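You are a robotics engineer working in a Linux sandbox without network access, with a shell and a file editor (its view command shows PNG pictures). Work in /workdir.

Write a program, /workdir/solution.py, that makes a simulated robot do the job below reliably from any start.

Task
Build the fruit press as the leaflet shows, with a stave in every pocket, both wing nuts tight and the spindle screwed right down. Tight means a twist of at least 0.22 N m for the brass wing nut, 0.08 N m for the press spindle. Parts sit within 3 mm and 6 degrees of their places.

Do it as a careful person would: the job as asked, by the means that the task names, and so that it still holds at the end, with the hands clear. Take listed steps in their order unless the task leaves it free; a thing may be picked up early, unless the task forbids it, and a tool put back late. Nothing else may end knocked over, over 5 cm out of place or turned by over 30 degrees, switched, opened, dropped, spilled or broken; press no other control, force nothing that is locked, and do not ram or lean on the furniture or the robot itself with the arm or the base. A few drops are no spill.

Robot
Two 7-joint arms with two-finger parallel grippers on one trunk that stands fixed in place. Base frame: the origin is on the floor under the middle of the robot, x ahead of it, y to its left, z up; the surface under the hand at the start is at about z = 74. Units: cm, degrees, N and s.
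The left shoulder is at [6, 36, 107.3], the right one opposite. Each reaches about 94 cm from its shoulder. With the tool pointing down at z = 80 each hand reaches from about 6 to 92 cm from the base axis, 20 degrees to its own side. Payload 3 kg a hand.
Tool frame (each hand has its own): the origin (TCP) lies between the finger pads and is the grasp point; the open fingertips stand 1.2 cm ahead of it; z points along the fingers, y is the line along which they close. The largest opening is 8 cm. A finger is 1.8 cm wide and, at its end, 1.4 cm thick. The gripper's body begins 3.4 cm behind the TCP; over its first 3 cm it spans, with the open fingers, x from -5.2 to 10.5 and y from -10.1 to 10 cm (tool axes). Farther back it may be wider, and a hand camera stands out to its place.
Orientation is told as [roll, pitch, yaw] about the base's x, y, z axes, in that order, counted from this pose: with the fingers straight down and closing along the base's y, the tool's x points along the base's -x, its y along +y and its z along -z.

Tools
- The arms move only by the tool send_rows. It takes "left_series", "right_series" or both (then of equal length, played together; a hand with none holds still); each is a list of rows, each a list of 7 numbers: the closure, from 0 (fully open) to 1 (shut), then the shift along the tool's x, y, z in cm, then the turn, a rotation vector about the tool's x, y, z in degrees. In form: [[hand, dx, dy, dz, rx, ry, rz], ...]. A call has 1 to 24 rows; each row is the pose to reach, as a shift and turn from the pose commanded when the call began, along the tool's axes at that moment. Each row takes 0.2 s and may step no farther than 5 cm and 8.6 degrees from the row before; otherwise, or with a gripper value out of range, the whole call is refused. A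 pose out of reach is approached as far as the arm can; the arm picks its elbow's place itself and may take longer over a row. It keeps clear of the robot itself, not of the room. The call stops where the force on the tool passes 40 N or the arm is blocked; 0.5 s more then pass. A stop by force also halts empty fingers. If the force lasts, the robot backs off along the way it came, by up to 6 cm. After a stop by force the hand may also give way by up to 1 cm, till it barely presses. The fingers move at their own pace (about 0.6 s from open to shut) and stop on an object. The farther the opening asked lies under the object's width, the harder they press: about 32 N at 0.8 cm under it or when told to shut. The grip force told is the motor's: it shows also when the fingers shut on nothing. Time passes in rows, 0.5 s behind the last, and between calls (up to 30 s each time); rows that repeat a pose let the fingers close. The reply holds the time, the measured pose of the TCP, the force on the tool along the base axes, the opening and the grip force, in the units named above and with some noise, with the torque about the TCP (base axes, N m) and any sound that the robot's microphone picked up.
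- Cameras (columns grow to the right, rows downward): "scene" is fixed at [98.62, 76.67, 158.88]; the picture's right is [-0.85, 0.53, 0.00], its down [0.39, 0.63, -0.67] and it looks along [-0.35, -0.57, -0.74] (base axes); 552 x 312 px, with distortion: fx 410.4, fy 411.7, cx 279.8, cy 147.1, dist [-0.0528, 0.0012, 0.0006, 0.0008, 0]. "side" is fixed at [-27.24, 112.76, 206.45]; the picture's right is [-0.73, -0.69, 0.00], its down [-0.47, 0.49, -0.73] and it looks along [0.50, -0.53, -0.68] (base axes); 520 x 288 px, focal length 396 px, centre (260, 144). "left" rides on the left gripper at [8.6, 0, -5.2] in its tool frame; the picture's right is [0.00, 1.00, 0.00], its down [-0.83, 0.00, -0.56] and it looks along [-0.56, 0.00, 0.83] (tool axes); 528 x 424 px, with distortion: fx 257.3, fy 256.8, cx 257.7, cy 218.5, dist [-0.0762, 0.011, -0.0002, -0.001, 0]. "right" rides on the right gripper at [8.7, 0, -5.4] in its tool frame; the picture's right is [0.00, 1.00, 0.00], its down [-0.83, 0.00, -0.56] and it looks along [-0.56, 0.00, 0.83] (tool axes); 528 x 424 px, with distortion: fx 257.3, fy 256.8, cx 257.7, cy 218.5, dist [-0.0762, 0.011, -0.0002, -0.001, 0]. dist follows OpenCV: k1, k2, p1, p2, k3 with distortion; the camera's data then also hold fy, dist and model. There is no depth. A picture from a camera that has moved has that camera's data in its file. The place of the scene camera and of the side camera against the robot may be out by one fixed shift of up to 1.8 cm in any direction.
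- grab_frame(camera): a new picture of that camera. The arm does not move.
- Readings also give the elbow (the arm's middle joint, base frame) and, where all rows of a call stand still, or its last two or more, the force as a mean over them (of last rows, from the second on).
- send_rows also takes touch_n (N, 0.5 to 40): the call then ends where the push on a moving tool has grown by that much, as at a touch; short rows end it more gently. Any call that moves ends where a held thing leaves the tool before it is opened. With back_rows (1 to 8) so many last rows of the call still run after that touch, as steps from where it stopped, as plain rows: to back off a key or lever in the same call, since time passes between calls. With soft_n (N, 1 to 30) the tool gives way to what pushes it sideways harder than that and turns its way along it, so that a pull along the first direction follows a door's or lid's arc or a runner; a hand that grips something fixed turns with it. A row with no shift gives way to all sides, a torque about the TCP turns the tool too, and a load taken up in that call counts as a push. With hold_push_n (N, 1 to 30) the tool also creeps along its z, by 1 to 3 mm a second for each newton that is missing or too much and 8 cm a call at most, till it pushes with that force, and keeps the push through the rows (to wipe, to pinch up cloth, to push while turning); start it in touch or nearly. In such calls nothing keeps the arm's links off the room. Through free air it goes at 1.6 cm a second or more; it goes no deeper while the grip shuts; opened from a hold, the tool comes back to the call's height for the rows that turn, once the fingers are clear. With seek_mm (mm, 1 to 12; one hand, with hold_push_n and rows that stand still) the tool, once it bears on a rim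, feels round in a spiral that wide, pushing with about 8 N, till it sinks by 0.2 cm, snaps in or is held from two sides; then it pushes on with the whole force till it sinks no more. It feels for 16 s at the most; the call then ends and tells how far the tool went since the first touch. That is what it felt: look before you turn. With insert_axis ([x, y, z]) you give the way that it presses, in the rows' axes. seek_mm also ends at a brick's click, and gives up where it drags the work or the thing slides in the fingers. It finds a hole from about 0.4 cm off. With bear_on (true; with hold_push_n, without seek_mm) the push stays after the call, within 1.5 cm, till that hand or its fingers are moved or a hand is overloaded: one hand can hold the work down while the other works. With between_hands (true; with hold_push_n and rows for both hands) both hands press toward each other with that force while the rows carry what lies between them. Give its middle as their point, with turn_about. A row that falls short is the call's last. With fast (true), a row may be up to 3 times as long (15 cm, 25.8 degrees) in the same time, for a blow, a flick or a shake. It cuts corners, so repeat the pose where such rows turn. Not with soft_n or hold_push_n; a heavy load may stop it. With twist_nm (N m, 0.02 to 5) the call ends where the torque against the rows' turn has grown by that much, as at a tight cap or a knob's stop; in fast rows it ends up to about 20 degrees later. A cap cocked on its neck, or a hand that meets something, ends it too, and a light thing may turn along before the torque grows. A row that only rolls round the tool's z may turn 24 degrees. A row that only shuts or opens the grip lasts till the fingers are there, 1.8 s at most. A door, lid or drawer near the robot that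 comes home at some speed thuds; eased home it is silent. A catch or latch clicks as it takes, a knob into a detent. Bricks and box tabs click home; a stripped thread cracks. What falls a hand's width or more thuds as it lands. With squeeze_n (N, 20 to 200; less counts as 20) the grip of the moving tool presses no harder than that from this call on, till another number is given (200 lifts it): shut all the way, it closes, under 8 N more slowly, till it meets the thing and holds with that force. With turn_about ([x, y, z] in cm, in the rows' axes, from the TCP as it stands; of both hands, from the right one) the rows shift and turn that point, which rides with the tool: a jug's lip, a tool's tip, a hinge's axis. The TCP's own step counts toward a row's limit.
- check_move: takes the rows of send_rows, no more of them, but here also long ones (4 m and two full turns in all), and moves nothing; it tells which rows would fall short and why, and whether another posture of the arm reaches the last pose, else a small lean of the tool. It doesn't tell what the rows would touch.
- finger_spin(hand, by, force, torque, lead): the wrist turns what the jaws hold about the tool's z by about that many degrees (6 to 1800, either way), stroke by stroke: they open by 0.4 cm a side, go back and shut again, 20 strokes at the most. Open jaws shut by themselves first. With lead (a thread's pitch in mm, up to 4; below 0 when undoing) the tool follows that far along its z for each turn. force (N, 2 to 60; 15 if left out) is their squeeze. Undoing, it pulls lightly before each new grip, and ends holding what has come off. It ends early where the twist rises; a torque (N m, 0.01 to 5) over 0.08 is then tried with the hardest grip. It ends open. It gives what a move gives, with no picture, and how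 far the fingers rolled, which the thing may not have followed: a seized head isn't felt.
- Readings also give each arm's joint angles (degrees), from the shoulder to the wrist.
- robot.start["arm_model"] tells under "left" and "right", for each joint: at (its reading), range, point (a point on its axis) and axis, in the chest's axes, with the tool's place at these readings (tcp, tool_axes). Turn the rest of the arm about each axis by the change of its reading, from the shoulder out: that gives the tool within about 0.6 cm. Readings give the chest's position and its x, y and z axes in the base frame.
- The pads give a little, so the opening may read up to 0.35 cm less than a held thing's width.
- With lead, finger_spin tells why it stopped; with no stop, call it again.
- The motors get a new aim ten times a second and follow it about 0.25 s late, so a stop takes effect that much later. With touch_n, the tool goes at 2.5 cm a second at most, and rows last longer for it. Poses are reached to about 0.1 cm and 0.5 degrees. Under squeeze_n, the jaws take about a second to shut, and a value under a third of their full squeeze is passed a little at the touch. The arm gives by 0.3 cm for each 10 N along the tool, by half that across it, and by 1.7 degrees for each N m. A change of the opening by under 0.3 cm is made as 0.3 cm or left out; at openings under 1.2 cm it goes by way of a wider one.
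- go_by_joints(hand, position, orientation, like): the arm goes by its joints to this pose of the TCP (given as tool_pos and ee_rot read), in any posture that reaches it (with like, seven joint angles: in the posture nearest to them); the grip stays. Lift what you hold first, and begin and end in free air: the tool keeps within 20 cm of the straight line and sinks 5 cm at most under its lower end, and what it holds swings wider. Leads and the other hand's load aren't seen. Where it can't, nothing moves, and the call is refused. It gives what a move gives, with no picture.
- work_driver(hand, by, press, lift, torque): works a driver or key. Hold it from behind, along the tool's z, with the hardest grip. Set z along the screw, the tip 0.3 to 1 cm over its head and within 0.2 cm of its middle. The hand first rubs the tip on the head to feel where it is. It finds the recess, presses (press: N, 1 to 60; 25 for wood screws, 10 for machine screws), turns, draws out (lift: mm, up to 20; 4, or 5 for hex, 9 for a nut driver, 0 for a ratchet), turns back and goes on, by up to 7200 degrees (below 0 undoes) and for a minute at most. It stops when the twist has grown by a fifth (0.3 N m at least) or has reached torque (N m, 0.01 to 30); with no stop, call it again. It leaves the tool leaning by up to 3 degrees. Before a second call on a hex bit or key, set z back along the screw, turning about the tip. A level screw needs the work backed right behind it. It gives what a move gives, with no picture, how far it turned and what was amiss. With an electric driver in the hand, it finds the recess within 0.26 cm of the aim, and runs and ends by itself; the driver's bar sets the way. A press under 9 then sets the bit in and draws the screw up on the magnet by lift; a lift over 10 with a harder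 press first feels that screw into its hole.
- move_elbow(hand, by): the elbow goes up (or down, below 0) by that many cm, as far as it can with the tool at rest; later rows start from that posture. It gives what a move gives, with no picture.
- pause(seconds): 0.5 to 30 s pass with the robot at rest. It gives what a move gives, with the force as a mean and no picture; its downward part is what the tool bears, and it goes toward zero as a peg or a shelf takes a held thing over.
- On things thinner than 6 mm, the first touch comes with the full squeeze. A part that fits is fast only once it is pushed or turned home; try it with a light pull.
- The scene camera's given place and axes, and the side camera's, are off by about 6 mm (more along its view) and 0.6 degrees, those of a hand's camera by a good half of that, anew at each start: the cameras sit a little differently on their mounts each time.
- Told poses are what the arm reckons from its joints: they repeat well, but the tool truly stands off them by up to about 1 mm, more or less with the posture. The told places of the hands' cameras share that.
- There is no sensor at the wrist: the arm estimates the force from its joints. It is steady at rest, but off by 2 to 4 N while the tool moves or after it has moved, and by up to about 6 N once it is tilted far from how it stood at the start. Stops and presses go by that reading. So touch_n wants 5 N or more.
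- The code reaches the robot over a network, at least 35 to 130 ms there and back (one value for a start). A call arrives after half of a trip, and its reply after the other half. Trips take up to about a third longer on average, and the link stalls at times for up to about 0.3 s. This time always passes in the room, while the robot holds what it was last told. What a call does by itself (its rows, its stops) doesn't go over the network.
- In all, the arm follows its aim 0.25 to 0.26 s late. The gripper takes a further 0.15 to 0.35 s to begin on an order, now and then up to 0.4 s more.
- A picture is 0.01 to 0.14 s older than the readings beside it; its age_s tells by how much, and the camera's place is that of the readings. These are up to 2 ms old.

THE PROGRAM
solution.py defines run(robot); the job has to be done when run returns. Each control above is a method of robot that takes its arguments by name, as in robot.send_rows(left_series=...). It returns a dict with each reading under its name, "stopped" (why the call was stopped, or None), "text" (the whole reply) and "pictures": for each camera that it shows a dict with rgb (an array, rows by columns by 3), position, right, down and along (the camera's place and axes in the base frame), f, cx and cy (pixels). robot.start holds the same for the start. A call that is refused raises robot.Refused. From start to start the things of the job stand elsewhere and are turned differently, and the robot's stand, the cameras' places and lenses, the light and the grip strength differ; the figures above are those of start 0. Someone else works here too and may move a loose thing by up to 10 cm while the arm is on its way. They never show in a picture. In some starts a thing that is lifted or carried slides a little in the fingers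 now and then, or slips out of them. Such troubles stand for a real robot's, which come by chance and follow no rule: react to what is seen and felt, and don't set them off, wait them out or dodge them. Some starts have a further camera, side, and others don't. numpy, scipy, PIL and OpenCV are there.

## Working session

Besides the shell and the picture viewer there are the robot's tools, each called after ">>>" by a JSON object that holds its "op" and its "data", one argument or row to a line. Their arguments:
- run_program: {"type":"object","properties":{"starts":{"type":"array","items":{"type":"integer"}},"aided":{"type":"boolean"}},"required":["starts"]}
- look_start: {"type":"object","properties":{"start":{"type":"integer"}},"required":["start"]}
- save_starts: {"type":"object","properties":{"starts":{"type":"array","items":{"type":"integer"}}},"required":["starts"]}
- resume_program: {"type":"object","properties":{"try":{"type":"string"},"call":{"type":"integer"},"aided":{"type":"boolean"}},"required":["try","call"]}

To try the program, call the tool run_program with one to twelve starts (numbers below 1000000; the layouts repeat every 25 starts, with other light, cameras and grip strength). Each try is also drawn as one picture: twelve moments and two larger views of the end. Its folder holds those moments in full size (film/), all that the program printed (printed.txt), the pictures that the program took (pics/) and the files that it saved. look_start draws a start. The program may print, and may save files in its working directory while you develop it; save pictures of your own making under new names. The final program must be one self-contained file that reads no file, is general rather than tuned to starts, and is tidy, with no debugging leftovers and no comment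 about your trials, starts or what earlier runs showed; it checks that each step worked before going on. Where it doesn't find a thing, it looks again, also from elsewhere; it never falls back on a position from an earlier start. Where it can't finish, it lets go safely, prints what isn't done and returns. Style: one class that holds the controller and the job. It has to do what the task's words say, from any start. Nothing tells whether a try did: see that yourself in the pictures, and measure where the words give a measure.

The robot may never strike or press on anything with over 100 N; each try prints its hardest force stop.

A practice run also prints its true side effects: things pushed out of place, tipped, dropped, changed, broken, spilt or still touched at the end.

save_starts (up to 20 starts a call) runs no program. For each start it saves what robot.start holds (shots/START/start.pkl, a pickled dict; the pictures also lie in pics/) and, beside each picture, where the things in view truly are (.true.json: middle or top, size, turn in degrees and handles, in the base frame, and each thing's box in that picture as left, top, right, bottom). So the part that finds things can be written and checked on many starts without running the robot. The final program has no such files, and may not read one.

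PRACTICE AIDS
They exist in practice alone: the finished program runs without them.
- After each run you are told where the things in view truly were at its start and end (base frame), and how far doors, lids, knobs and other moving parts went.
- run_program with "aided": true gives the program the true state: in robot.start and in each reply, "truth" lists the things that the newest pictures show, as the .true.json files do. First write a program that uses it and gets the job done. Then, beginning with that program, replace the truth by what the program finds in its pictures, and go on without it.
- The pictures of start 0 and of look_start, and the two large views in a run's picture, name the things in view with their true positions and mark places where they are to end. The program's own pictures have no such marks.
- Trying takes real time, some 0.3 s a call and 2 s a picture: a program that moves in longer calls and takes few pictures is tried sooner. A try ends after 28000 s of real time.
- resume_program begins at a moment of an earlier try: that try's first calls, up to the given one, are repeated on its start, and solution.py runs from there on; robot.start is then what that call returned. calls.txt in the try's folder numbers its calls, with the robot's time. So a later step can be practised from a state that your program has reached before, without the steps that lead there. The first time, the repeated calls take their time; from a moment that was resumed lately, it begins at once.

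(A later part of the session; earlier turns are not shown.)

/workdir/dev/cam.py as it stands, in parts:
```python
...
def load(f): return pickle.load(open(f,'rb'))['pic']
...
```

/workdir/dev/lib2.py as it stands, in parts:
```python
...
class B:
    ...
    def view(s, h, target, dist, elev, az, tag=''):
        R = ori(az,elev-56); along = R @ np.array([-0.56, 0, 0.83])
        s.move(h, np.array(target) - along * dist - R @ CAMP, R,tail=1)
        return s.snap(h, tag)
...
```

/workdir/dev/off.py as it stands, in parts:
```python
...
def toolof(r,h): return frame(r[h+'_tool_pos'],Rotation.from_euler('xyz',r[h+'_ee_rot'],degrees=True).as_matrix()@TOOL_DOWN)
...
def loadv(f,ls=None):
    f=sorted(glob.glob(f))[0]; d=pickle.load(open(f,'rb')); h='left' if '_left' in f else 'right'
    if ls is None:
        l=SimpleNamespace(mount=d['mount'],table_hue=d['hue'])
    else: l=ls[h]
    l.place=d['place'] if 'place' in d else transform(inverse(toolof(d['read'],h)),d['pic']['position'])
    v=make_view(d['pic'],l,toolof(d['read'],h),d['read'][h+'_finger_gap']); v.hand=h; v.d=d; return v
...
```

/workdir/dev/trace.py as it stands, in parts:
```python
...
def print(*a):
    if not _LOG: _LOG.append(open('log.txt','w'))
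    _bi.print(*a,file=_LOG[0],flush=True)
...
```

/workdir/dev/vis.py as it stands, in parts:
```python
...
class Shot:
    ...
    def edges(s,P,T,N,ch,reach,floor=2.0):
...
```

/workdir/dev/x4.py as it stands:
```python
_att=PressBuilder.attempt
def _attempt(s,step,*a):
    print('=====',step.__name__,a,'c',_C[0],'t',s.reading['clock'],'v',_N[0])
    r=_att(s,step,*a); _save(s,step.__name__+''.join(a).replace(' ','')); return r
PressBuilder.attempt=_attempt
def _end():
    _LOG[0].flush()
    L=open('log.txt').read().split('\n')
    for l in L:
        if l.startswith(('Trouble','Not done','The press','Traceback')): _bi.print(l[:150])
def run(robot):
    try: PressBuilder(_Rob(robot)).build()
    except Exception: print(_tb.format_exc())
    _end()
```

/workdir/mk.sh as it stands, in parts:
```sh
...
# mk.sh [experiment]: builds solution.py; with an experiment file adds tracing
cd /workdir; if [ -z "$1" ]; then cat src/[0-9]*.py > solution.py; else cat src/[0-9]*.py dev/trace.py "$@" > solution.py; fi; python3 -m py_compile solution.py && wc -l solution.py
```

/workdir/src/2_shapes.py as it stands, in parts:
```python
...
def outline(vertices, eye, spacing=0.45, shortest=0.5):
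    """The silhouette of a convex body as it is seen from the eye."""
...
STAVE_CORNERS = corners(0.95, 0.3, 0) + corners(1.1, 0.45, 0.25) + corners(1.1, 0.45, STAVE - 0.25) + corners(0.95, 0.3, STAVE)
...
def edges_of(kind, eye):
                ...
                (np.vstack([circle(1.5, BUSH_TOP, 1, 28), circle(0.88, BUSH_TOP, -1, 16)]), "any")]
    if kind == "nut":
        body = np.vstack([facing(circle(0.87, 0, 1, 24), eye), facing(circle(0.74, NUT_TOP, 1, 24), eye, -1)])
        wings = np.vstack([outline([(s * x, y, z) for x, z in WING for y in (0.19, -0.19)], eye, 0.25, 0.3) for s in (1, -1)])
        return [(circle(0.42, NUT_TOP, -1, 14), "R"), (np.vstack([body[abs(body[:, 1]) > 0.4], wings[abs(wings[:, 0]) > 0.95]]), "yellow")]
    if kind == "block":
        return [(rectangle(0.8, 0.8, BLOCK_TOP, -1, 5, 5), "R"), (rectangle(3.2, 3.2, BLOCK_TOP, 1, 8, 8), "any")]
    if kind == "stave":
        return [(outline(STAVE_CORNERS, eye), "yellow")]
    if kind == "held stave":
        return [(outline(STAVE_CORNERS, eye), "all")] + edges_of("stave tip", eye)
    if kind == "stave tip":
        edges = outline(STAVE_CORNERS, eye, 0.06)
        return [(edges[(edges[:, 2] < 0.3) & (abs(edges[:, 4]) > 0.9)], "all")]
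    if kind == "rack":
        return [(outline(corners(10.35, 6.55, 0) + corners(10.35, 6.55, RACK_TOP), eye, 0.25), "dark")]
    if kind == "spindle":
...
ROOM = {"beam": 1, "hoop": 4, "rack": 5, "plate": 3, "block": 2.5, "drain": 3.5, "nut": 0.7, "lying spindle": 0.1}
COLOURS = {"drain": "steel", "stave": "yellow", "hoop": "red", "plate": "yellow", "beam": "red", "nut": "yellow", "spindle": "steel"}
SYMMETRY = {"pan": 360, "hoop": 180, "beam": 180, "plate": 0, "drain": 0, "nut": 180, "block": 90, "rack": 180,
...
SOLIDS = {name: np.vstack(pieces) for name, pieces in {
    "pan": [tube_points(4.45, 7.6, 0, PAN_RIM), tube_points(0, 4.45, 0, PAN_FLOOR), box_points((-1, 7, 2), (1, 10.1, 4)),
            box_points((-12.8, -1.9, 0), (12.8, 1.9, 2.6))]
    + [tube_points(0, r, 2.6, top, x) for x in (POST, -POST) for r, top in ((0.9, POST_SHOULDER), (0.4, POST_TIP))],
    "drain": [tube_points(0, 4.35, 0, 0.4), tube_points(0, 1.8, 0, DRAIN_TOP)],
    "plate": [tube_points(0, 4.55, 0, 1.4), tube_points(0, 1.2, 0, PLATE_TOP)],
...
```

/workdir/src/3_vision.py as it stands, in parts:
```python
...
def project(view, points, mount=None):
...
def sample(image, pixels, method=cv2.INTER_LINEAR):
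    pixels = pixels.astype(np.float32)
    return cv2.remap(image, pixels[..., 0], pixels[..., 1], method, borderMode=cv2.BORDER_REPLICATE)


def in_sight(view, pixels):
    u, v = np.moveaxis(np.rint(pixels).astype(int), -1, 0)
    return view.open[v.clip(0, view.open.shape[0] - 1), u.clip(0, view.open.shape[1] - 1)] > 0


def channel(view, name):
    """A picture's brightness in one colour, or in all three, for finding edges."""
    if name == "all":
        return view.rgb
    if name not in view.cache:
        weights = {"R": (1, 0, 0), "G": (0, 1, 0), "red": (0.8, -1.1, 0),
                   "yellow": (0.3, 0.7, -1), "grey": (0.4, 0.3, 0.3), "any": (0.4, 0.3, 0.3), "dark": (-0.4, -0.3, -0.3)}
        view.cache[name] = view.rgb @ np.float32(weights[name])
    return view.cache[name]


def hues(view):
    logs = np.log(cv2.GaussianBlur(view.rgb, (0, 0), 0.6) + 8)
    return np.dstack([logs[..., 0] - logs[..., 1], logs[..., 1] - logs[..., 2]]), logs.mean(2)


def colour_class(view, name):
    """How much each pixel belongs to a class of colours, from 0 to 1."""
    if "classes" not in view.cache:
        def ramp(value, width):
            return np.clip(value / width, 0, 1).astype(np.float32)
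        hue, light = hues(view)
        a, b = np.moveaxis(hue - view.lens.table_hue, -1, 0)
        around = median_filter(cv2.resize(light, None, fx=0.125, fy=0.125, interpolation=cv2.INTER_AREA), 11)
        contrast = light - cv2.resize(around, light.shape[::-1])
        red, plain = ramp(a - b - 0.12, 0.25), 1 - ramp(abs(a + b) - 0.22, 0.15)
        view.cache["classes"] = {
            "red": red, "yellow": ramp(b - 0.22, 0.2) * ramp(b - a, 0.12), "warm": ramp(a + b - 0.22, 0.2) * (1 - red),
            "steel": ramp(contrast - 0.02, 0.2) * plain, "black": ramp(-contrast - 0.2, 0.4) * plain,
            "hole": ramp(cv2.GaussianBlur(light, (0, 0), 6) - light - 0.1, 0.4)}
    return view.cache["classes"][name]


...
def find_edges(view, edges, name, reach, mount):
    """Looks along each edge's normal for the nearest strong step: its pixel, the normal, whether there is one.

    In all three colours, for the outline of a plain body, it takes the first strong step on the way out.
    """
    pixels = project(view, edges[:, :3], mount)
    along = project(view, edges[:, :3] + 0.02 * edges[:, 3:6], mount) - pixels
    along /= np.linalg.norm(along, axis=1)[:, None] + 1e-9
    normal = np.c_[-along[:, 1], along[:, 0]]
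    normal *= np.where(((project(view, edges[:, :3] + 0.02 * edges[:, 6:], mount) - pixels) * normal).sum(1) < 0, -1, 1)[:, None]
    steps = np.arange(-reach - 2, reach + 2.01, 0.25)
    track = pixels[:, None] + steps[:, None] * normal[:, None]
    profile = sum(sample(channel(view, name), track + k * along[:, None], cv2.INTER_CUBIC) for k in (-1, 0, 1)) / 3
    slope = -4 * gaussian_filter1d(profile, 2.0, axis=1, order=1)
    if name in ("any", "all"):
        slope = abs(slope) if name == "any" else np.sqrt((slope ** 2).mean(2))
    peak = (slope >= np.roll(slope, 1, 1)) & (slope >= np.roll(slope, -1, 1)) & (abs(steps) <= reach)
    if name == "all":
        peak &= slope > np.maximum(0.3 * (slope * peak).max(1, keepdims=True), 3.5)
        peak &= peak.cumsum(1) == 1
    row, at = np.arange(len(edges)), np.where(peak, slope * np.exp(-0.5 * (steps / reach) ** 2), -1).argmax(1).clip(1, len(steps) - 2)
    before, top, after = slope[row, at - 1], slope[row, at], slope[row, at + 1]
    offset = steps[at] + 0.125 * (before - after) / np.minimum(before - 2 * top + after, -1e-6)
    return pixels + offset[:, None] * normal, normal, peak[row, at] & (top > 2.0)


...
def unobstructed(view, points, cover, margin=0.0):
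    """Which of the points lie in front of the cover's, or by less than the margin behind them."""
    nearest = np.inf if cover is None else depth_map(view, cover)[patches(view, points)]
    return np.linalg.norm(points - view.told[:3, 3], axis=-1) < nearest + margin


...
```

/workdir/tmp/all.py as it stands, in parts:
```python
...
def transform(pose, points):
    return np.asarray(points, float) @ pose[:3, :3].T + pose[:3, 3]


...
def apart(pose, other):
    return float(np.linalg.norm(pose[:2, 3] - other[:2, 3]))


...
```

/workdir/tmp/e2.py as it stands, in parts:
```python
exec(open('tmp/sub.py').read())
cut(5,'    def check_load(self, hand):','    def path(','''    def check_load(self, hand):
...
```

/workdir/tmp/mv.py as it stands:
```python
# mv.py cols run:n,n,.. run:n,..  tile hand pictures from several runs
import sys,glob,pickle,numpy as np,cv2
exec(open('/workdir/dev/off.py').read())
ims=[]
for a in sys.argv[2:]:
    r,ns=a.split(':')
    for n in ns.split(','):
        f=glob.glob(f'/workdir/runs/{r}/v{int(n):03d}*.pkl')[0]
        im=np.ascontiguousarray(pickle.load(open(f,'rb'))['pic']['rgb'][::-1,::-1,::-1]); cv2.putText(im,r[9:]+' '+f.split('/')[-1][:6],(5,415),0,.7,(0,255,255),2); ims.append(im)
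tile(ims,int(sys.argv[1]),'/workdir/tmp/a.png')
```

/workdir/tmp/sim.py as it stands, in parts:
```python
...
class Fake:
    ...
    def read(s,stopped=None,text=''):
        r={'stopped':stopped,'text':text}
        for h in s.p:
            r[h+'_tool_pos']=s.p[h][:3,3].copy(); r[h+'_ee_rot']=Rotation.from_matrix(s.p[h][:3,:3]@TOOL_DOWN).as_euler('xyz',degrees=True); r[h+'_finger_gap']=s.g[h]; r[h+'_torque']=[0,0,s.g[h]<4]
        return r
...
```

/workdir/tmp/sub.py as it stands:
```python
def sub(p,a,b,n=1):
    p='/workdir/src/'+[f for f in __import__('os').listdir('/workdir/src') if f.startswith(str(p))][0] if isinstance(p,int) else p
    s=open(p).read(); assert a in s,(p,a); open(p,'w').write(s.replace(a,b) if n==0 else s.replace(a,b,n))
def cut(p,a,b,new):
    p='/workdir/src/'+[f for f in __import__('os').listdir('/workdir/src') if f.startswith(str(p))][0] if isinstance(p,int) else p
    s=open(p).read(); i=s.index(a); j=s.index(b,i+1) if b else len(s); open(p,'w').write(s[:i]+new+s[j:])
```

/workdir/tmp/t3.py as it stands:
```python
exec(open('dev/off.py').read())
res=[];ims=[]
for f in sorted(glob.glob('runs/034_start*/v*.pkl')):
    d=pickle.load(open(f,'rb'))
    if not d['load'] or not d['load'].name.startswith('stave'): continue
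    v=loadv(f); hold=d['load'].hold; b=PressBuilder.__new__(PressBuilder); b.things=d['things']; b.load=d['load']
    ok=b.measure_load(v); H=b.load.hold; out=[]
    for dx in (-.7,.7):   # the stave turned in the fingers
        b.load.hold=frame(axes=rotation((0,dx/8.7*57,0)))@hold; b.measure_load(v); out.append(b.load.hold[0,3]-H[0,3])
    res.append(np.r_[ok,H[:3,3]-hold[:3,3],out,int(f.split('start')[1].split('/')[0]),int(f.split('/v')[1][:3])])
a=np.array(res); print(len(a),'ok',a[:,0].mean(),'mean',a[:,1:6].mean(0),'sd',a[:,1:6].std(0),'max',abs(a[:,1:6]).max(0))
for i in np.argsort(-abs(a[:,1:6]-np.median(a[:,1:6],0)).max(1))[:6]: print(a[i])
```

>>> {"op": "run_program", "data": {
  "starts": [13,14,15,16,17,18,19,21],
  "aided": true
}}

```text
start 13: the program crashed; ended at 673 s after 431 calls; force stops 0; side effects: none; picture: runs/035_start13/film.png
truly, at the start (base frame, cm): press pan middle [65.4, 3.1, 81.7], turned 67.0 degrees; drain plate middle [86.2, -6.1, 75.3], turned 101.0 degrees; beech stave middle [62.0, 43.8, 79.0], turned -80.0 degrees; beech stave middle [63.0, 38.5, 79.0], turned -80.0 degrees; beech stave middle [63.9, 33.1, 79.0], turned -80.0 degrees; beech stave middle [64.9, 27.8, 79.0], turned -80.0 degrees; beech stave middle [66.9, 44.7, 79.0], turned -80.0 degrees; beech stave middle [67.9, 39.3, 79.0], turned -80.0 degrees; beech stave middle [68.8, 34.0, 79.0], turned -80.0 degrees; beech stave middle [69.8, 28.7, 79.0], turned -80.0 degrees; beech stave middle [71.9, 45.5, 79.0], turned -80.0 degrees; beech stave middle [72.8, 40.2, 79.0], turned -80.0 degrees; beech stave middle [73.8, 34.9, 79.0], turned -80.0 degrees; beech stave middle [74.7, 29.6, 79.0], turned -80.0 degrees; red hoop middle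 [83.4, -25.4, 74.8], turned 57.0 degrees; pressure plate middle [94.1, 38.0, 76.7], turned -101.0 degrees
truly, at the end (base frame, cm): press pan middle [61.1, 1.9, 81.7], turned 82.0 degrees; drain plate middle [86.2, -6.1, 75.3], turned 101.0 degrees; beech stave middle [62.1, 43.8, 79.0], turned -80.0 degrees; beech stave middle [64.2, 5.2, 81.5], turned -53.0 degrees; beech stave middle [65.2, 2.7, 81.5], turned -83.0 degrees; beech stave middle [64.7, 0.0, 81.5], turned -113.0 degrees; beech stave middle [63.1, -2.1, 81.5], turned -142.0 degrees; beech stave middle [60.6, -3.1, 81.5], turned 7.0 degrees; beech stave middle [58.6, 24.4, 74.4], turned -128.0 degrees; beech stave middle [69.8, 28.7, 79.0], turned -80.0 degrees; beech stave middle [54.7, 1.5, 81.5], turned -83.0 degrees; beech stave middle [55.1, 4.1, 81.5], turned -113.0 degrees; beech stave middle [56.8, 6.3, 81.5], turned 37.0 degrees; beech stave middle [61.7, 18.3, 74.4], turned 96.0 degrees; red hoop middle [83.4, -25.4, 74.8], turned 57.0 degrees; pressure plate middle [94.1, 38.0, 76.7], turned -101.0 degrees
Traceback (most recent call last):
  File "solution.py", line 1686, in run
    _end()
    ^^^^
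NameError: name '_end' is not defined

start 14: the program crashed; ended at 751 s after 463 calls; force stops 0; side effects: none; picture: runs/035_start14/film.png
truly, at the start (base frame, cm): press pan middle [83.4, 5.1, 81.7], turned -100.0 degrees; drain plate middle [82.6, 31.9, 75.3], turned 42.0 degrees; beech stave middle [59.6, 44.8, 79.0], turned -96.0 degrees; beech stave middle [59.1, 39.5, 79.0], turned -96.0 degrees; beech stave middle [58.6, 34.1, 79.0], turned -96.0 degrees; beech stave middle [58.0, 28.7, 79.0], turned -96.0 degrees; beech stave middle [64.6, 44.3, 79.0], turned -96.0 degrees; beech stave middle [64.1, 39.0, 79.0], turned -96.0 degrees; beech stave middle [63.6, 33.6, 79.0], turned -96.0 degrees; beech stave middle [63.0, 28.2, 79.0], turned -96.0 degrees; beech stave middle [69.6, 43.9, 79.0], turned -96.0 degrees; beech stave middle [69.1, 38.5, 79.0], turned -96.0 degrees; beech stave middle [68.5, 33.1, 79.0], turned -96.0 degrees; beech stave middle [68.0, 27.7, 79.0], turned -96.0 degrees; red hoop middle [83.5, -19.2, 74.8], turned 80.0 degrees; pressure plate middle [90.0, 46.7, 76.7], turned -56.0 degrees
truly, at the end (base frame, cm): press pan middle [66.0, 4.4, 81.7], turned -57.0 degrees; drain plate middle [82.6, 31.9, 75.3], turned 42.0 degrees; beech stave middle [59.7, 44.8, 79.0], turned -96.0 degrees; beech stave middle [66.0, -0.1, 81.5], turned -12.0 degrees; beech stave middle [63.5, 1.1, 81.5], turned -43.0 degrees; beech stave middle [62.0, 3.4, 81.5], turned -72.0 degrees; beech stave middle [61.9, 6.1, 81.5], turned -102.0 degrees; beech stave middle [63.1, 8.5, 81.5], turned -132.0 degrees; beech stave middle [64.0, 33.5, 79.0], turned -96.0 degrees; beech stave middle [68.1, 10.2, 81.5], turned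 -12.0 degrees; beech stave middle [70.5, 8.9, 81.5], turned -42.0 degrees; beech stave middle [72.0, 6.7, 81.5], turned -72.0 degrees; beech stave middle [72.2, 3.9, 81.5], turned -102.0 degrees; beech stave middle [68.0, 27.7, 79.0], turned -96.0 degrees; red hoop middle [83.5, -19.2, 74.8], turned 80.0 degrees; pressure plate middle [90.0, 46.7, 76.7], turned -56.0 degrees
Traceback (most recent call last):
  File "solution.py", line 1686, in run
    _end()
    ^^^^
NameError: name '_end' is not defined

start 15: the program crashed; ended at 688 s after 430 calls; force stops 0; side effects: none; picture: runs/035_start15/film.png
truly, at the start (base frame, cm): press pan middle [67.3, 8.0, 81.7], turned -19.0 degrees; drain plate middle [81.1, 27.9, 75.3], turned 109.0 degrees; beech stave middle [55.2, 43.4, 79.0], turned -80.0 degrees; beech stave middle [56.2, 38.1, 79.0], turned -80.0 degrees; beech stave middle [57.1, 32.8, 79.0], turned -80.0 degrees; beech stave middle [58.1, 27.5, 79.0], turned -80.0 degrees; beech stave middle [60.1, 44.3, 79.0], turned -80.0 degrees; beech stave middle [61.1, 39.0, 79.0], turned -80.0 degrees; beech stave middle [62.1, 33.7, 79.0], turned -80.0 degrees; beech stave middle [63.0, 28.3, 79.0], turned -80.0 degrees; beech stave middle [65.1, 45.2, 79.0], turned -80.0 degrees; beech stave middle [66.0, 39.9, 79.0], turned -80.0 degrees; beech stave middle [67.0, 34.5, 79.0], turned -80.0 degrees; beech stave middle [67.9, 29.2, 79.0], turned -80.0 degrees; red hoop middle [82.6, -26.5, 74.8], turned 100.0 degrees; pressure plate middle [82.3, 43.4, 76.7], turned -51.0 degrees
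truly, at the end (base frame, cm): press pan middle [63.0, 5.9, 81.7], turned -39.0 degrees; drain plate middle [81.1, 27.9, 75.3], turned 109.0 degrees; beech stave middle [66.5, 19.1, 75.1], turned -39.0 degrees; beech stave middle [55.5, 40.5, 80.7], turned -66.0 degrees; beech stave middle [61.7, 2.0, 81.5], turned -24.0 degrees; beech stave middle [59.5, 3.7, 81.5], turned -54.0 degrees; beech stave middle [59.0, 9.0, 81.5], turned -114.0 degrees; beech stave middle [60.7, 19.5, 75.1], turned 8.0 degrees; beech stave middle [63.2, 12.0, 81.5], turned 6.0 degrees; beech stave middle [66.0, 11.6, 81.5], turned 155.0 degrees; beech stave middle [66.0, 39.8, 79.0], turned -82.0 degrees; beech stave middle [69.0, 7.3, 81.5], turned -84.0 degrees; beech stave middle [77.1, 4.0, 74.4], turned -103.0 degrees; red hoop middle [82.6, -26.5, 74.8], turned 100.0 degrees; pressure plate middle [82.3, 43.4, 76.7], turned -51.0 degrees; press crossbar middle [76.9, -46.5, 75.2], turned -167.0 degrees
Traceback (most recent call last):
  File "solution.py", line 1686, in run
    _end()
    ^^^^
NameError: name '_end' is not defined

start 16: the program crashed; ended at 653 s after 400 calls; force stops 0; side effects: none; picture: runs/035_start16/film.png
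truly, at the start (base frame, cm): press pan middle [63.9, -3.8, 81.7], turned 122.0 degrees; drain plate middle [85.9, 3.7, 75.3], turned -42.0 degrees; beech stave middle [62.4, 35.1, 79.0], turned -89.0 degrees; beech stave middle [62.5, 29.7, 79.0], turned -89.0 degrees; beech stave middle [62.6, 24.3, 79.0], turned -89.0 degrees; beech stave middle [62.7, 18.9, 79.0], turned -89.0 degrees; beech stave middle [67.4, 35.2, 79.0], turned -89.0 degrees; beech stave middle [67.5, 29.8, 79.0], turned -89.0 degrees; beech stave middle [67.6, 24.4, 79.0], turned -89.0 degrees; beech stave middle [67.7, 19.0, 79.0], turned -89.0 degrees; beech stave middle [72.4, 35.3, 79.0], turned -89.0 degrees; beech stave middle [72.5, 29.9, 79.0], turned -89.0 degrees; beech stave middle [72.6, 24.5, 79.0], turned -89.0 degrees; beech stave middle [72.7, 19.1, 79.0], turned -89.0 degrees; red hoop middle [79.5, -32.9, 74.8], turned -79.0 degrees; pressure plate middle [85.2, 28.1, 76.7], turned 49.0 degrees
truly, at the end (base frame, cm): press pan middle [63.9, -3.8, 81.7], turned 122.0 degrees; drain plate middle [85.9, 3.7, 75.3], turned -42.0 degrees; beech stave middle [61.8, 34.9, 76.6], turned 172.0 degrees; beech stave middle [64.1, 0.7, 81.5], turned -13.0 degrees; beech stave middle [66.5, -0.6, 81.5], turned -43.0 degrees; beech stave middle [67.9, -2.9, 81.5], turned -73.0 degrees; beech stave middle [68.0, -5.6, 81.5], turned -103.0 degrees; beech stave middle [66.8, -8.0, 81.5], turned -133.0 degrees; beech stave middle [62.7, 9.5, 74.4], turned -47.0 degrees; beech stave middle [61.7, -9.5, 81.5], turned -14.0 degrees; beech stave middle [59.3, -8.3, 81.5], turned -43.0 degrees; beech stave middle [57.9, -6.0, 81.5], turned -73.0 degrees; beech stave middle [57.8,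 -3.2, 81.5], turned -103.0 degrees; beech stave middle [72.7, 19.1, 79.0], turned -88.0 degrees; red hoop middle [79.5, -32.9, 74.8], turned -79.0 degrees; pressure plate middle [85.2, 28.1, 76.7], turned 49.0 degrees
Traceback (most recent call last):
  File "solution.py", line 1686, in run
    _end()
    ^^^^
NameError: name '_end' is not defined

start 17: the program crashed; ended at 735 s after 454 calls; force stops 0; side effects: none; picture: runs/035_start17/film.png
truly, at the start (base frame, cm): press pan middle [74.6, 12.9, 81.7], turned 172.0 degrees; drain plate middle [83.5, 32.6, 75.3], turned 130.0 degrees; beech stave middle [54.6, 49.1, 79.0], turned -94.0 degrees; beech stave middle [54.2, 43.7, 79.0], turned -94.0 degrees; beech stave middle [53.8, 38.3, 79.0], turned -94.0 degrees; beech stave middle [53.3, 32.9, 79.0], turned -94.0 degrees; beech stave middle [59.6, 48.7, 79.0], turned -94.0 degrees; beech stave middle [59.2, 43.3, 79.0], turned -94.0 degrees; beech stave middle [58.7, 37.9, 79.0], turned -94.0 degrees; beech stave middle [58.3, 32.6, 79.0], turned -94.0 degrees; beech stave middle [64.6, 48.3, 79.0], turned -94.0 degrees; beech stave middle [64.2, 42.9, 79.0], turned -94.0 degrees; beech stave middle [63.7, 37.5, 79.0], turned -94.0 degrees; beech stave middle [63.3, 32.2, 79.0], turned -94.0 degrees; red hoop middle [74.9, -14.6, 74.8], turned -53.0 degrees; pressure plate middle [80.9, 46.5, 76.7], turned -76.0 degrees
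truly, at the end (base frame, cm): press pan middle [66.3, 10.7, 81.7], turned 133.0 degrees; drain plate middle [83.5, 32.6, 75.3], turned 130.0 degrees; beech stave middle [63.6, 22.2, 74.4], turned 21.0 degrees; beech stave middle [65.6, 15.1, 81.5], turned -3.0 degrees; beech stave middle [68.2, 14.3, 81.5], turned -33.0 degrees; beech stave middle [70.0, 12.3, 81.5], turned -62.0 degrees; beech stave middle [70.6, 9.7, 81.5], turned -92.0 degrees; beech stave middle [69.9, 7.1, 81.5], turned -122.0 degrees; beech stave middle [70.1, 22.7, 74.4], turned 80.0 degrees; beech stave middle [65.2, 4.6, 81.5], turned -2.0 degrees; beech stave middle [62.6, 5.4, 81.5], turned -32.0 degrees; beech stave middle [60.8, 7.4, 81.5], turned -62.0 degrees; beech stave middle [60.1, 10.0, 81.5], turned -92.0 degrees; beech stave middle [59.0, 22.8, 74.4], turned 44.0 degrees; red hoop middle [74.9, -14.6, 74.8], turned -53.0 degrees; pressure plate middle [80.9, 46.5, 76.7], turned -76.0 degrees
Traceback (most recent call last):
  File "solution.py", line 1686, in run
    _end()
    ^^^^
NameError: name '_end' is not defined

start 18: the program crashed; ended at 288 s after 176 calls; force stops 0; side effects: press stave9 is still touched; picture: runs/035_start18/film.png
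truly, at the start (base frame, cm): press pan middle [68.0, -4.0, 81.7], turned 67.0 degrees; drain plate middle [83.8, 18.4, 75.3], turned 91.0 degrees; beech stave middle [59.5, 37.6, 79.0], turned -84.0 degrees; beech stave middle [60.0, 32.2, 79.0], turned -84.0 degrees; beech stave middle [60.6, 26.8, 79.0], turned -84.0 degrees; beech stave middle [61.2, 21.4, 79.0], turned -84.0 degrees; beech stave middle [64.5, 38.1, 79.0], turned -84.0 degrees; beech stave middle [65.0, 32.7, 79.0], turned -84.0 degrees; beech stave middle [65.6, 27.3, 79.0], turned -84.0 degrees; beech stave middle [66.1, 22.0, 79.0], turned -84.0 degrees; beech stave middle [69.4, 38.6, 79.0], turned -84.0 degrees; beech stave middle [70.0, 33.2, 79.0], turned -84.0 degrees; beech stave middle [70.5, 27.8, 79.0], turned -84.0 degrees; beech stave middle [71.1, 22.5, 79.0], turned -84.0 degrees; red hoop middle [84.7, -30.1, 74.8], turned -173.0 degrees; pressure plate middle [88.4, 35.9, 76.7], turned -3.0 degrees
truly, at the end (base frame, cm): press pan middle [63.6, -3.9, 81.7], turned 68.0 degrees; drain plate middle [83.8, 18.4, 75.3], turned 91.0 degrees; beech stave middle [60.6, 26.8, 79.0], turned -84.0 degrees; beech stave middle [61.2, 21.4, 79.0], turned -84.0 degrees; beech stave middle [65.0, 32.7, 79.0], turned -84.0 degrees; beech stave middle [65.6, 27.3, 79.0], turned -84.0 degrees; beech stave middle [66.1, 22.0, 79.0], turned -84.0 degrees; beech stave middle [55.8, 1.5, 95.4], turned -126.0 degrees; beech stave middle [60.4, 1.3, 81.5], turned 23.0 degrees; beech stave middle [72.5, 11.5, 74.4], turned 62.0 degrees; red hoop middle [84.7, -30.1, 74.8], turned -173.0 degrees; pressure plate middle [88.4, 35.9, 76.7], turned -3.0 degrees; press crossbar middle [87.6,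 -53.9, 75.2], turned -37.0 degrees; brass wing nut middle [69.4, -44.4, 75.0], turned 70.0 degrees; brass wing nut middle [70.7, -34.4, 75.0], turned -114.0 degrees; press spindle middle [55.3, -28.6, 75.2], turned 103.0 degrees
Traceback (most recent call last):
  File "solution.py", line 1686, in run
    _end()
    ^^^^
NameError: name '_end' is not defined

start 19: the program crashed; ended at 728 s after 451 calls; force stops 1, the hardest at 40 N; side effects: none; picture: runs/035_start19/film.png
truly, at the start (base frame, cm): press pan middle [77.2, 8.5, 81.7], turned 1.0 degrees; drain plate middle [79.1, 26.3, 75.3], turned 113.0 degrees; beech stave middle [55.1, 40.0, 79.0], turned -94.0 degrees; beech stave middle [54.7, 34.6, 79.0], turned -94.0 degrees; beech stave middle [54.3, 29.2, 79.0], turned -94.0 degrees; beech stave middle [53.9, 23.9, 79.0], turned -94.0 degrees; beech stave middle [60.1, 39.7, 79.0], turned -94.0 degrees; beech stave middle [59.7, 34.3, 79.0], turned -94.0 degrees; beech stave middle [59.3, 28.9, 79.0], turned -94.0 degrees; beech stave middle [58.9, 23.5, 79.0], turned -94.0 degrees; beech stave middle [65.0, 39.3, 79.0], turned -94.0 degrees; beech stave middle [64.7, 33.9, 79.0], turned -94.0 degrees; beech stave middle [64.3, 28.5, 79.0], turned -94.0 degrees; beech stave middle [63.9, 23.1, 79.0], turned -94.0 degrees; red hoop middle [90.8, -29.4, 74.8], turned 92.0 degrees; pressure plate middle [74.1, 45.1, 76.7], turned 99.0 degrees
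truly, at the end (base frame, cm): press pan middle [62.5, 3.5, 81.7], turned -36.0 degrees; drain plate middle [79.1, 26.3, 75.3], turned 113.0 degrees; beech stave middle [60.8, 22.2, 80.7], turned -114.0 degrees; beech stave middle [64.0, -0.8, 81.5], turned 9.0 degrees; beech stave middle [61.3, -0.5, 81.5], turned -21.0 degrees; beech stave middle [59.1, 1.1, 81.5], turned -51.0 degrees; beech stave middle [58.0, 3.6, 81.5], turned -81.0 degrees; beech stave middle [58.3, 6.3, 81.5], turned -111.0 degrees; beech stave middle [61.8, 16.4, 74.4], turned 81.0 degrees; beech stave middle [62.4, 9.7, 81.5], turned 9.0 degrees; beech stave middle [65.1, 9.4, 81.5], turned -21.0 degrees; beech stave middle [67.2, 7.8, 81.5], turned -51.0 degrees; beech stave middle [68.4, 5.3, 81.5], turned -81.0 degrees; beech stave middle [68.9, 19.5, 74.4], turned -10.0 degrees; red hoop middle [90.8, -29.4, 74.8], turned 92.0 degrees; pressure plate middle [74.1, 45.1, 76.7], turned 99.0 degrees
Traceback (most recent call last):
  File "solution.py", line 1686, in run
    _end()
    ^^^^
NameError: name '_end' is not defined

start 21: the program crashed; ended at 458 s after 286 calls; force stops 0; side effects: none; picture: runs/035_start21/film.png
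truly, at the start (base frame, cm): press pan middle [76.1, -4.4, 81.7], turned -127.0 degrees; drain plate middle [79.0, 21.5, 75.3], turned -173.0 degrees; beech stave middle [58.3, 33.6, 79.0], turned -83.0 degrees; beech stave middle [58.9, 28.2, 79.0], turned -83.0 degrees; beech stave middle [59.6, 22.9, 79.0], turned -83.0 degrees; beech stave middle [60.2, 17.5, 79.0], turned -83.0 degrees; beech stave middle [63.2, 34.2, 79.0], turned -83.0 degrees; beech stave middle [63.9, 28.8, 79.0], turned -83.0 degrees; beech stave middle [64.5, 23.5, 79.0], turned -83.0 degrees; beech stave middle [65.2, 18.1, 79.0], turned -83.0 degrees; beech stave middle [68.2, 34.8, 79.0], turned -83.0 degrees; beech stave middle [68.8, 29.4, 79.0], turned -83.0 degrees; beech stave middle [69.5, 24.1, 79.0], turned -83.0 degrees; beech stave middle [70.1, 18.7, 79.0], turned -83.0 degrees; red hoop middle [84.2, -33.7, 74.8], turned -109.0 degrees; pressure plate middle [81.9, 32.7, 76.7], turned 91.0 degrees
truly, at the end (base frame, cm): press pan middle [61.8, -3.5, 81.7], turned -104.0 degrees; drain plate middle [79.0, 21.5, 75.3], turned -173.0 degrees; beech stave middle [60.4, 32.0, 79.0], turned -89.0 degrees; beech stave middle [60.4, 26.5, 79.0], turned -89.0 degrees; beech stave middle [60.1, 21.1, 79.0], turned -89.0 degrees; beech stave middle [60.2, 15.7, 79.0], turned -89.0 degrees; beech stave middle [65.3, 32.1, 79.0], turned -89.0 degrees; beech stave middle [65.4, 26.6, 79.0], turned -89.0 degrees; beech stave middle [65.1, 21.2, 79.0], turned -89.0 degrees; beech stave middle [65.2, 15.8, 79.0], turned -89.0 degrees; beech stave middle [68.3, -3.8, 81.5], turned -89.0 degrees; beech stave middle [67.6, -6.4, 81.5], turned -120.0 degrees; beech stave middle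 [65.6, -8.4, 81.5], turned -149.0 degrees; beech stave middle [70.1, 15.9, 79.0], turned -89.0 degrees; red hoop middle [84.2, -33.7, 74.8], turned -109.0 degrees; pressure plate middle [81.9, 32.7, 76.7], turned 91.0 degrees
Traceback (most recent call last):
  File "solution.py", line 1686, in run
    _end()
    ^^^^
NameError: name '_end' is not defined
```

```bash
cd /workdir; python3 - <<'EOF'
s=open('dev/x4.py').read(); i=s.index('def run(')
open('dev/trace.py','a').write(s[:i]); open('dev/x4.py','w').write(s[i:])
EOF
for i in 13 14 15 16 17 18 19 21; do echo "== $i: $(grep -E '^CASE' runs/035_start$i/log.txt | tr '\n' ';')"; grep -E "^Trouble|Error|leant|force" runs/035_start$i/log.txt | cut -c1-170 | uniq -c | head -8; done; tail -12 runs/035_start18/log.txt | cut -c1-170
```

```text
== 13: CASE stave_1 13 42 45;CASE stave_6 11 54 57;CASE stave_12 9 69 72;CASE first_nut 7 78 81;CASE second_nut 8 83 86;
      1 Trouble the stave 5 slipped out of the fingers
== 14: CASE stave_1 7 44 47;CASE stave_6 6 57 60;CASE stave_12 7 72 75;CASE first_nut 7 81 84;CASE second_nut 7 86 89;
== 15: CASE stave_1 13 42 45;CASE stave_6 11 54 57;CASE stave_12 13 68 71;CASE first_nut 10 77 80;CASE second_nut 7 82 85;
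      1 Trouble the stave 3 slipped out of the fingers
      1 Trouble the stave 11 slipped out of the fingers
== 16: CASE stave_1 8 31 34;CASE stave_6 11 44 47;CASE stave_12 9 59 62;CASE first_nut 11 68 71;CASE second_nut 9 73 76;
== 17: CASE stave_1 10 39 42;CASE stave_6 11 52 55;CASE stave_12 13 67 70;CASE first_nut 12 76 79;CASE second_nut 8 81 84;
== 18: CASE stave_1 12 35 38;
      1 Trouble the stave 3 is not seen in the fingers
== 19: CASE stave_1 10 39 42;CASE stave_6 8 53 56;CASE stave_12 12 69 72;CASE first_nut 10 78 81;CASE second_nut 7 83 86;
      1       !! 60 send_rows ['stopped in row 1 (left hand): the force on the tool passed its limit at 40 N (the readings are from after the stop); the commanded pose is now the
== 21: CASE stave_1 9 35 38;CASE first_nut 6 58 61;CASE second_nut 6 63 66;
      6 Trouble the rack is not where it was seen
     v40 fit share 1.00 moved [-0.   -0.01  0.  ] [-0.14 -0.09  0.04] 
    hold [ 0.06 -0.03  8.74] [  -0.27    0.26 -179.75]
     v40 fit share 1.00 moved [ 0.01 -0.05  0.  ] [ 0.    0.   -0.04] 
    pan True [  62.49   -3.56   74.   -111.67    0.  ]
    lower left 0.31 err [-0.03 -0.07] [ 0.31 -0.11  0.02] c162 t265.9 l [60.41  1.21 85.75 23.6   0.57] F[-2.0, 0.7, 6.1] M[0.22, 0.06, 0.09] gap 0.83
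     v41 fit share 0.72 moved [-0.    0.03  0.  ] [ 0.    0.   -0.02] 
    lower left 0.03 err [ 0.02 -0.06] [ 0.11 -0.09  0.11] c170 t280.2 l [ 70.05  33.08  83.23 -84.1    0.14] F[-1.9, -0.7, -0.6] M[-0.03, -0.24, -0.07] gap 3.42
  took stave 3 cost 3.3 at [  70.03   33.14   74.5  -264.21    0.  ] c173 t283.4 l [ 70.01  33.14  85.76 -84.2    0.14] F[0.0, -1.3, -1.0] M[0.24, -0.04, -0.23] gap 0.83
     v42 fit share 0.00 moved [0. 0. 0.] [0. 0. 0.] 
     v42 fit share 0.39 moved [ 0.01  0.02 -0.01] [ 0.01 -0.18  0.1 ] 
    hold [0.03 0.   8.72] [   0.16    0.16 -179.89]
Trouble the stave 3 is not seen in the fingers
```

```bash
cd /workdir; grep -B5 -A7 '!! 60 ' runs/035_start19/log.txt | cut -c1-150; grep -B3 -m1 "rack is not" runs/035_start21/log.txt | cut -c1-150; for i in 13 15; do grep -B2 "slipped out" runs/035_start$i/log.txt | grep -v INJ | grep '!!' | cut -c1-120; done; python3 tmp/mv.py 3 035_start18:42 035_start15:42,55 035_start19:39 035_start16:31 035_start17:68
```

```text
    pan True [  64.82    3.98   74.   -206.76    0.  ]
     v14 fit share 0.80 moved [0.4  0.47 0.  ] [0.   0.   0.57] [-0.05  0.12 -0.68  0.42  1.28  0.89]
     v14 fit share 0.89 moved [-0.42 -0.36  0.  ] [ 0.    0.   -0.37] [ 0.05  0.   -0.19 -0.44  0.47  0.31]
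    pan True [  64.8     4.09   74.   -206.56    0.  ]
    lower left -0.03 err [-0.07  0.03] [ 0.28  0.09 -0.14] c59 t101.2 l [ 64.73   4.12  78.62 -71.7    0.3 ] F[0.5, 0.0, 1.0] M[-0.22, -0.04, 0.33] ga
      !! 60 send_rows ['stopped in row 1 (left hand): the force on the tool passed its limit at 40 N (the readings are from after the stop); the comma
     v17 fit share 0.98 moved [ 0.22 -0.41  0.  ] [0.   0.   0.01] 
    pan True [  63.16    4.15   74.   -215.99    0.  ]
     v23 fit share 0.94 moved [-0.    0.28  0.  ] [ 0.    0.   -0.02] [ 0.35  0.12 -0.13  0.05  0.4   0.17]
     v23 fit share 0.99 moved [-0.01  0.01  0.  ] [0.   0.   0.16] [ 0.33  0.13 -0.2   0.    0.45  0.16]
    pan True [  63.15    4.44   74.   -215.85    0.  ]
     v29 fit share 0.93 moved [ 0.04 -0.    0.  ] [ 0.    0.   -0.13] [ 0.28 -0.08 -0.39 -0.18 -0.1  -0.23]
     v29 fit share 0.98 moved [-0. -0.  0.] [0.   0.   0.11] [ 0.22 -0.07 -0.48 -0.22  0.04 -0.23]
    pan True [62.95 -3.89 74.   75.49  0.  ]
    lower left 0.34 err [0.07 0.05] [ 0.07 -0.12  0.17] c194 t319.2 l [ 68.26  -3.8   85.73 -89.6    0.61] F[-0.8, -0.2, 2.0] M[-0.13, -0.16, 0.25] ga
     v45 fit share 0.13 moved [ 0.37 -0.53  0.  ] [ 0.    0.   -0.94] 
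Trouble the rack is not where it was seen
      !! 231 send_rows ['stopped in row 4 (left hand): the held thing left the tool; the commanded pose is now the measu
      !! 198 send_rows ['stopped in row 4 (left hand): the held thing left the tool; the commanded pose is now the measu
      !! 340 send_rows ['stopped in row 4 (left hand): the held thing left the tool; the commanded pose is now the measu
```

View /workdir/tmp/a.png

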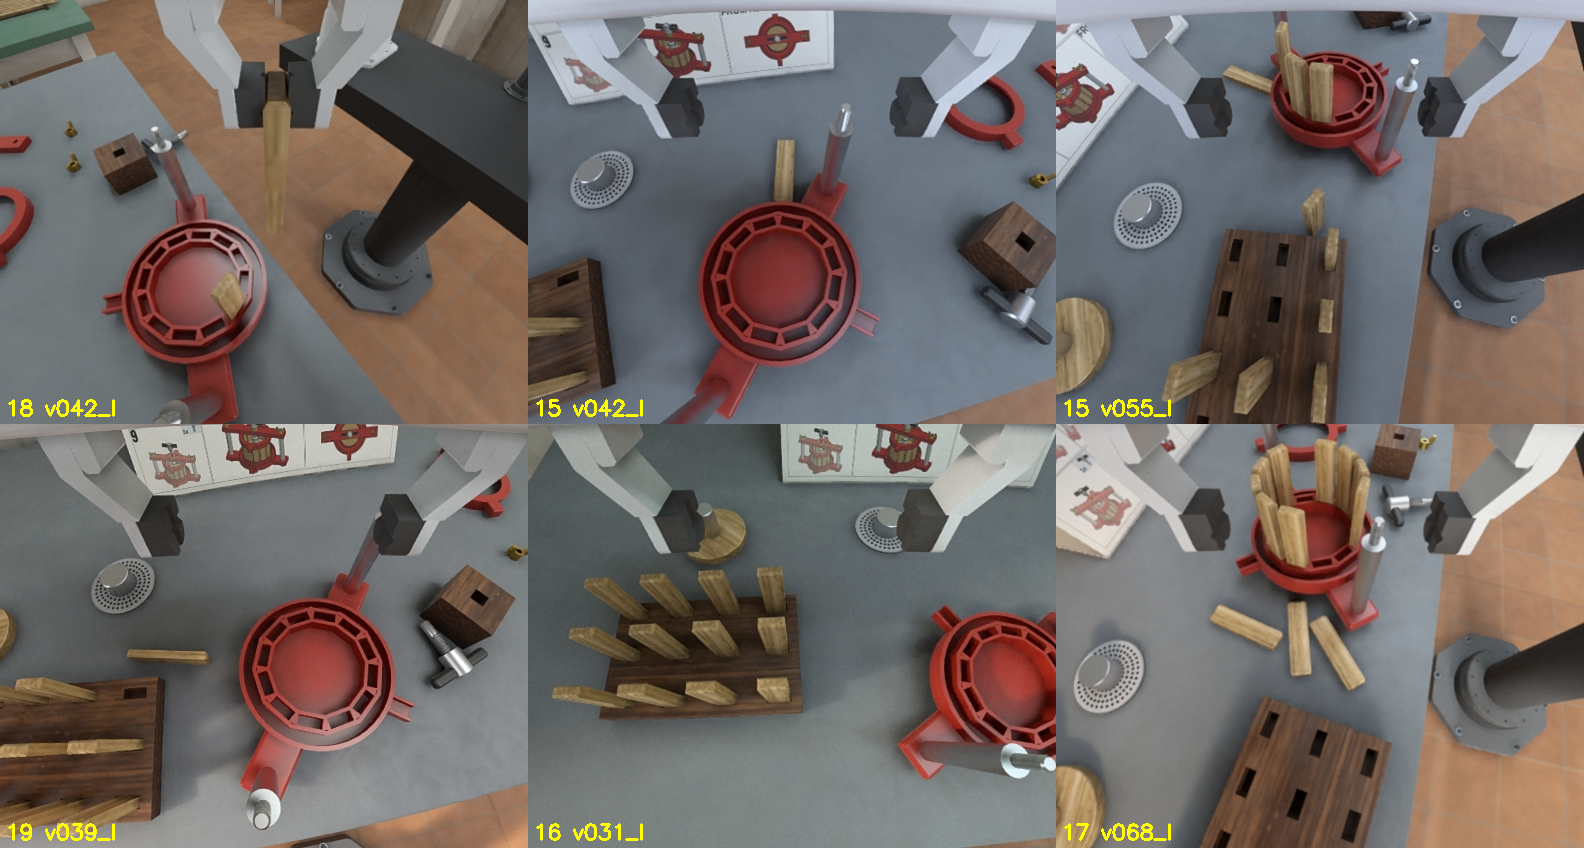

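```bash
cd /workdir; cat > tmp/t10.py <<'EOF'
exec(open('dev/off.py').read())
for r in [f'034_start{i}' for i in (1,2,3,4,5,8,9,10,12)]+[f'035_start{i}' for i in (13,14,15,16,17,18,19,21)]:
    S=[];K=[];F=[];C=[];n=0
    for f in sorted(glob.glob(f'runs/{r}/v*.pkl'))[8:]:
        d=pickle.load(open(f,'rb'))
        if d['load'] or 'spindle' not in d['things']: continue
        st=[t for t in d['things'].values() if t.carrier=='rack']; h='left' if '_left' in f else 'right'; T=toolof(d['read'],h)
        if not 4<=len(st)<=10 or abs(T[2,3]-89.7)>.3 or apart(T,st[0].pose)>.3: continue
        v=loadv(f); hue,light=hues(v); H=np.dstack([hue-v.lens.table_hue,colour_class(v,'yellow')]).astype(np.float32)
        def get(P,cover=None):
            px=project(v,P); ok=in_sight(v,px)&unobstructed(v,P,cover,-3); return sample(H,px[None])[0][ok]
        S.append(get(np.vstack([transform(t.pose,[(x,0,z) for x in(-.5,0,.5) for z in np.arange(3,8.5,.5)]) for t in st])))
        K.append(get(transform(d['things']['rack'].pose,[(x,y,2.3) for x in np.arange(-9,9,.5) for y in np.arange(-6,6,.5)]),np.vstack([transform(t.pose,SOLIDS['stave']) for t in st])))
        n+=1
        if n>2: break
    if not S: continue
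    v=loadv(f'runs/{r}/v003*'); hue,_=hues(v); px=project(v,np.array([(x,y,74.) for x in np.arange(v.d['front'] or 45)[-12:-4] for y in range(10,50)])) if 0 else None
    S,K=np.vstack(S),np.vstack(K); p=lambda a:np.percentile(a,[5,50,95]).round(2)
    print(r[4:],'stave a',p(S[:,0]),'b',p(S[:,1]),'y',p(S[:,2]),'| rack a',p(K[:,0]),'b',p(K[:,1]))
EOF
python3 tmp/t10.py | cut -c1-190; python3 - <<'EOF'
import os; os.chdir('/workdir'); exec(open('dev/off.py').read())
v=loadv('runs/035_start18/v042*'); hue,l=hues(v); H=(hue-v.lens.table_hue)[::-1,::-1]; print('floor',H[150:200,300:320].reshape(-1,2).mean(0),'stave',H[150:200,273:281].reshape(-1,2).mean(0),v.rgb[::-1,::-1][150:200,300:320].mean((0,1)),v.rgb[::-1,::-1][150:200,273:281].mean((0,1)), (v.rgb[...,0]-v.rgb[...,1])[::-1,::-1][150:200,300:320].std())
EOF
```

```text
start1 stave a [0.21 0.27 0.32] b [0.33 0.42 0.53] y [0.47 0.98 1.  ] | rack a [0.15 0.22 0.35] b [0.08 0.14 0.29]
start2 stave a [0.21 0.25 0.34] b [0.32 0.39 0.55] y [0.48 0.86 1.  ] | rack a [0.16 0.23 0.37] b [0.09 0.16 0.31]
start3 stave a [0.2  0.25 0.35] b [0.31 0.39 0.57] y [0.41 0.85 1.  ] | rack a [0.18 0.25 0.37] b [0.1  0.17 0.31]
start4 stave a [0.21 0.29 0.35] b [0.35 0.46 0.57] y [0.6 1.  1. ] | rack a [0.14 0.22 0.36] b [0.07 0.14 0.3 ]
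start5 stave a [0.21 0.26 0.33] b [0.32 0.39 0.53] y [0.45 0.86 1.  ] | rack a [0.2  0.3  0.36] b [0.12 0.23 0.31]
start8 stave a [0.2  0.26 0.31] b [0.33 0.42 0.52] y [0.47 0.97 1.  ] | rack a [0.14 0.21 0.36] b [0.06 0.12 0.29]
start9 stave a [0.21 0.3  0.37] b [0.35 0.48 0.58] y [0.58 1.   1.  ] | rack a [0.13 0.21 0.36] b [0.06 0.12 0.3 ]
start10 stave a [0.22 0.27 0.32] b [0.33 0.42 0.53] y [0.52 0.99 1.  ] | rack a [0.17 0.25 0.36] b [0.09 0.16 0.3 ]
start12 stave a [0.21 0.28 0.34] b [0.33 0.45 0.56] y [0.49 1.   1.  ] | rack a [0.15 0.24 0.37] b [0.07 0.16 0.31]
start13 stave a [0.2  0.25 0.33] b [0.29 0.37 0.56] y [0.25 0.74 1.  ] | rack a [0.16 0.25 0.36] b [0.1  0.18 0.3 ]
start14 stave a [0.22 0.27 0.33] b [0.34 0.41 0.53] y [0.54 0.96 1.  ] | rack a [0.14 0.22 0.36] b [0.08 0.14 0.32]
start15 stave a [0.21 0.26 0.33] b [0.32 0.4  0.55] y [0.46 0.92 1.  ] | rack a [0.18 0.26 0.36] b [0.1  0.18 0.32]
start16 stave a [0.21 0.29 0.34] b [0.36 0.47 0.57] y [0.67 1.   1.  ] | rack a [0.13 0.21 0.35] b [0.07 0.13 0.33]
start17 stave a [0.19 0.24 0.36] b [0.34 0.43 0.59] y [0.56 1.   1.  ] | rack a [0.11 0.2  0.36] b [0.04 0.11 0.3 ]
start18 stave a [0.2  0.26 0.34] b [0.33 0.41 0.58] y [0.53 0.95 1.  ] | rack a [0.16 0.22 0.32] b [0.09 0.14 0.23]
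start19 stave a [0.21 0.29 0.37] b [0.36 0.46 0.6 ] y [0.68 1.   1.  ] | rack a [0.12 0.22 0.41] b [0.08 0.14 0.33]
start21 stave a [0.14 0.26 0.32] b [0.08 0.39 0.53] y [0.   0.84 1.  ] | rack a [0.15 0.23 0.37] b [0.08 0.15 0.39]
floor [0.305 0.248] stave [0.241 0.392] [136.179 103.596  80.859] [135.005 110.033  73.475] 2.7984123
```

```bash
cd /workdir; python3 - <<'EOF'
exec(open('tmp/sub.py').read())
cut(3,'def channel(view, name):','def hues(view):','''def channel(view, name):
    """A picture's brightness in one mix of colours, or in several, for finding edges."""
    if name not in view.cache:
        wood = (-1, 3, -2)
        weights = {"R": (1, 0, 0), "red": (0.8, -1.1, 0), "yellow": (0.3, 0.7, -1), "wood": wood, "grey": (0.4, 0.3, 0.3),
                   "any": (0.4, 0.3, 0.3), "dark": (-0.4, -0.3, -0.3), "all": np.c_[np.eye(3), wood]}
        view.cache[name] = view.rgb @ np.float32(weights[name])
    return view.cache[name]


''')
sub(3,'In all three colours, for','In several colours at once, for')
sub(3,'''"warm": ramp(a + b - 0.22, 0.2) * (1 - red),
''','''"warm": ramp(a + b - 0.22, 0.2) * (1 - red),
            "wood": ramp(b - 0.15, 0.12) * ramp(b - a, 0.08),
''')
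sub(2,'"stave": "yellow", "hoop"','"stave": "wood", "hoop"')
sub(2,'return [(outline(STAVE_CORNERS, eye), "yellow")]','return [(outline(STAVE_CORNERS, eye), "wood")]')
EOF
sed -i "s/runs\/034_start\*/runs\/03[45]_start*/; s/b.load=d\['load'\]$/b.load=d['load']; b.load.grasp=grasps_of('stave')[0]/" tmp/t3.py; python3 tmp/t3.py
```

```text
174 ok 1.0 mean [-0.03  -0.007 -0.009 -0.032  0.001] sd [0.105 0.042 0.026 0.088 0.03 ] max [0.622 0.112 0.08  1.126 0.13 ]
[ 1.     0.622  0.038 -0.006 -1.126  0.012 19.    46.   ]
[ 1.    -0.475 -0.056  0.075  0.024  0.086  4.    64.   ]
[ 1.    -0.456 -0.002 -0.08  -0.072 -0.02   1.    74.   ]
[ 1.    -0.383  0.055  0.015 -0.038  0.024 19.    47.   ]
[ 1.    -0.318 -0.083 -0.06  -0.084  0.001 12.    70.   ]
[ 1.    -0.315 -0.007 -0.043 -0.073 -0.008 12.    68.   ]
```

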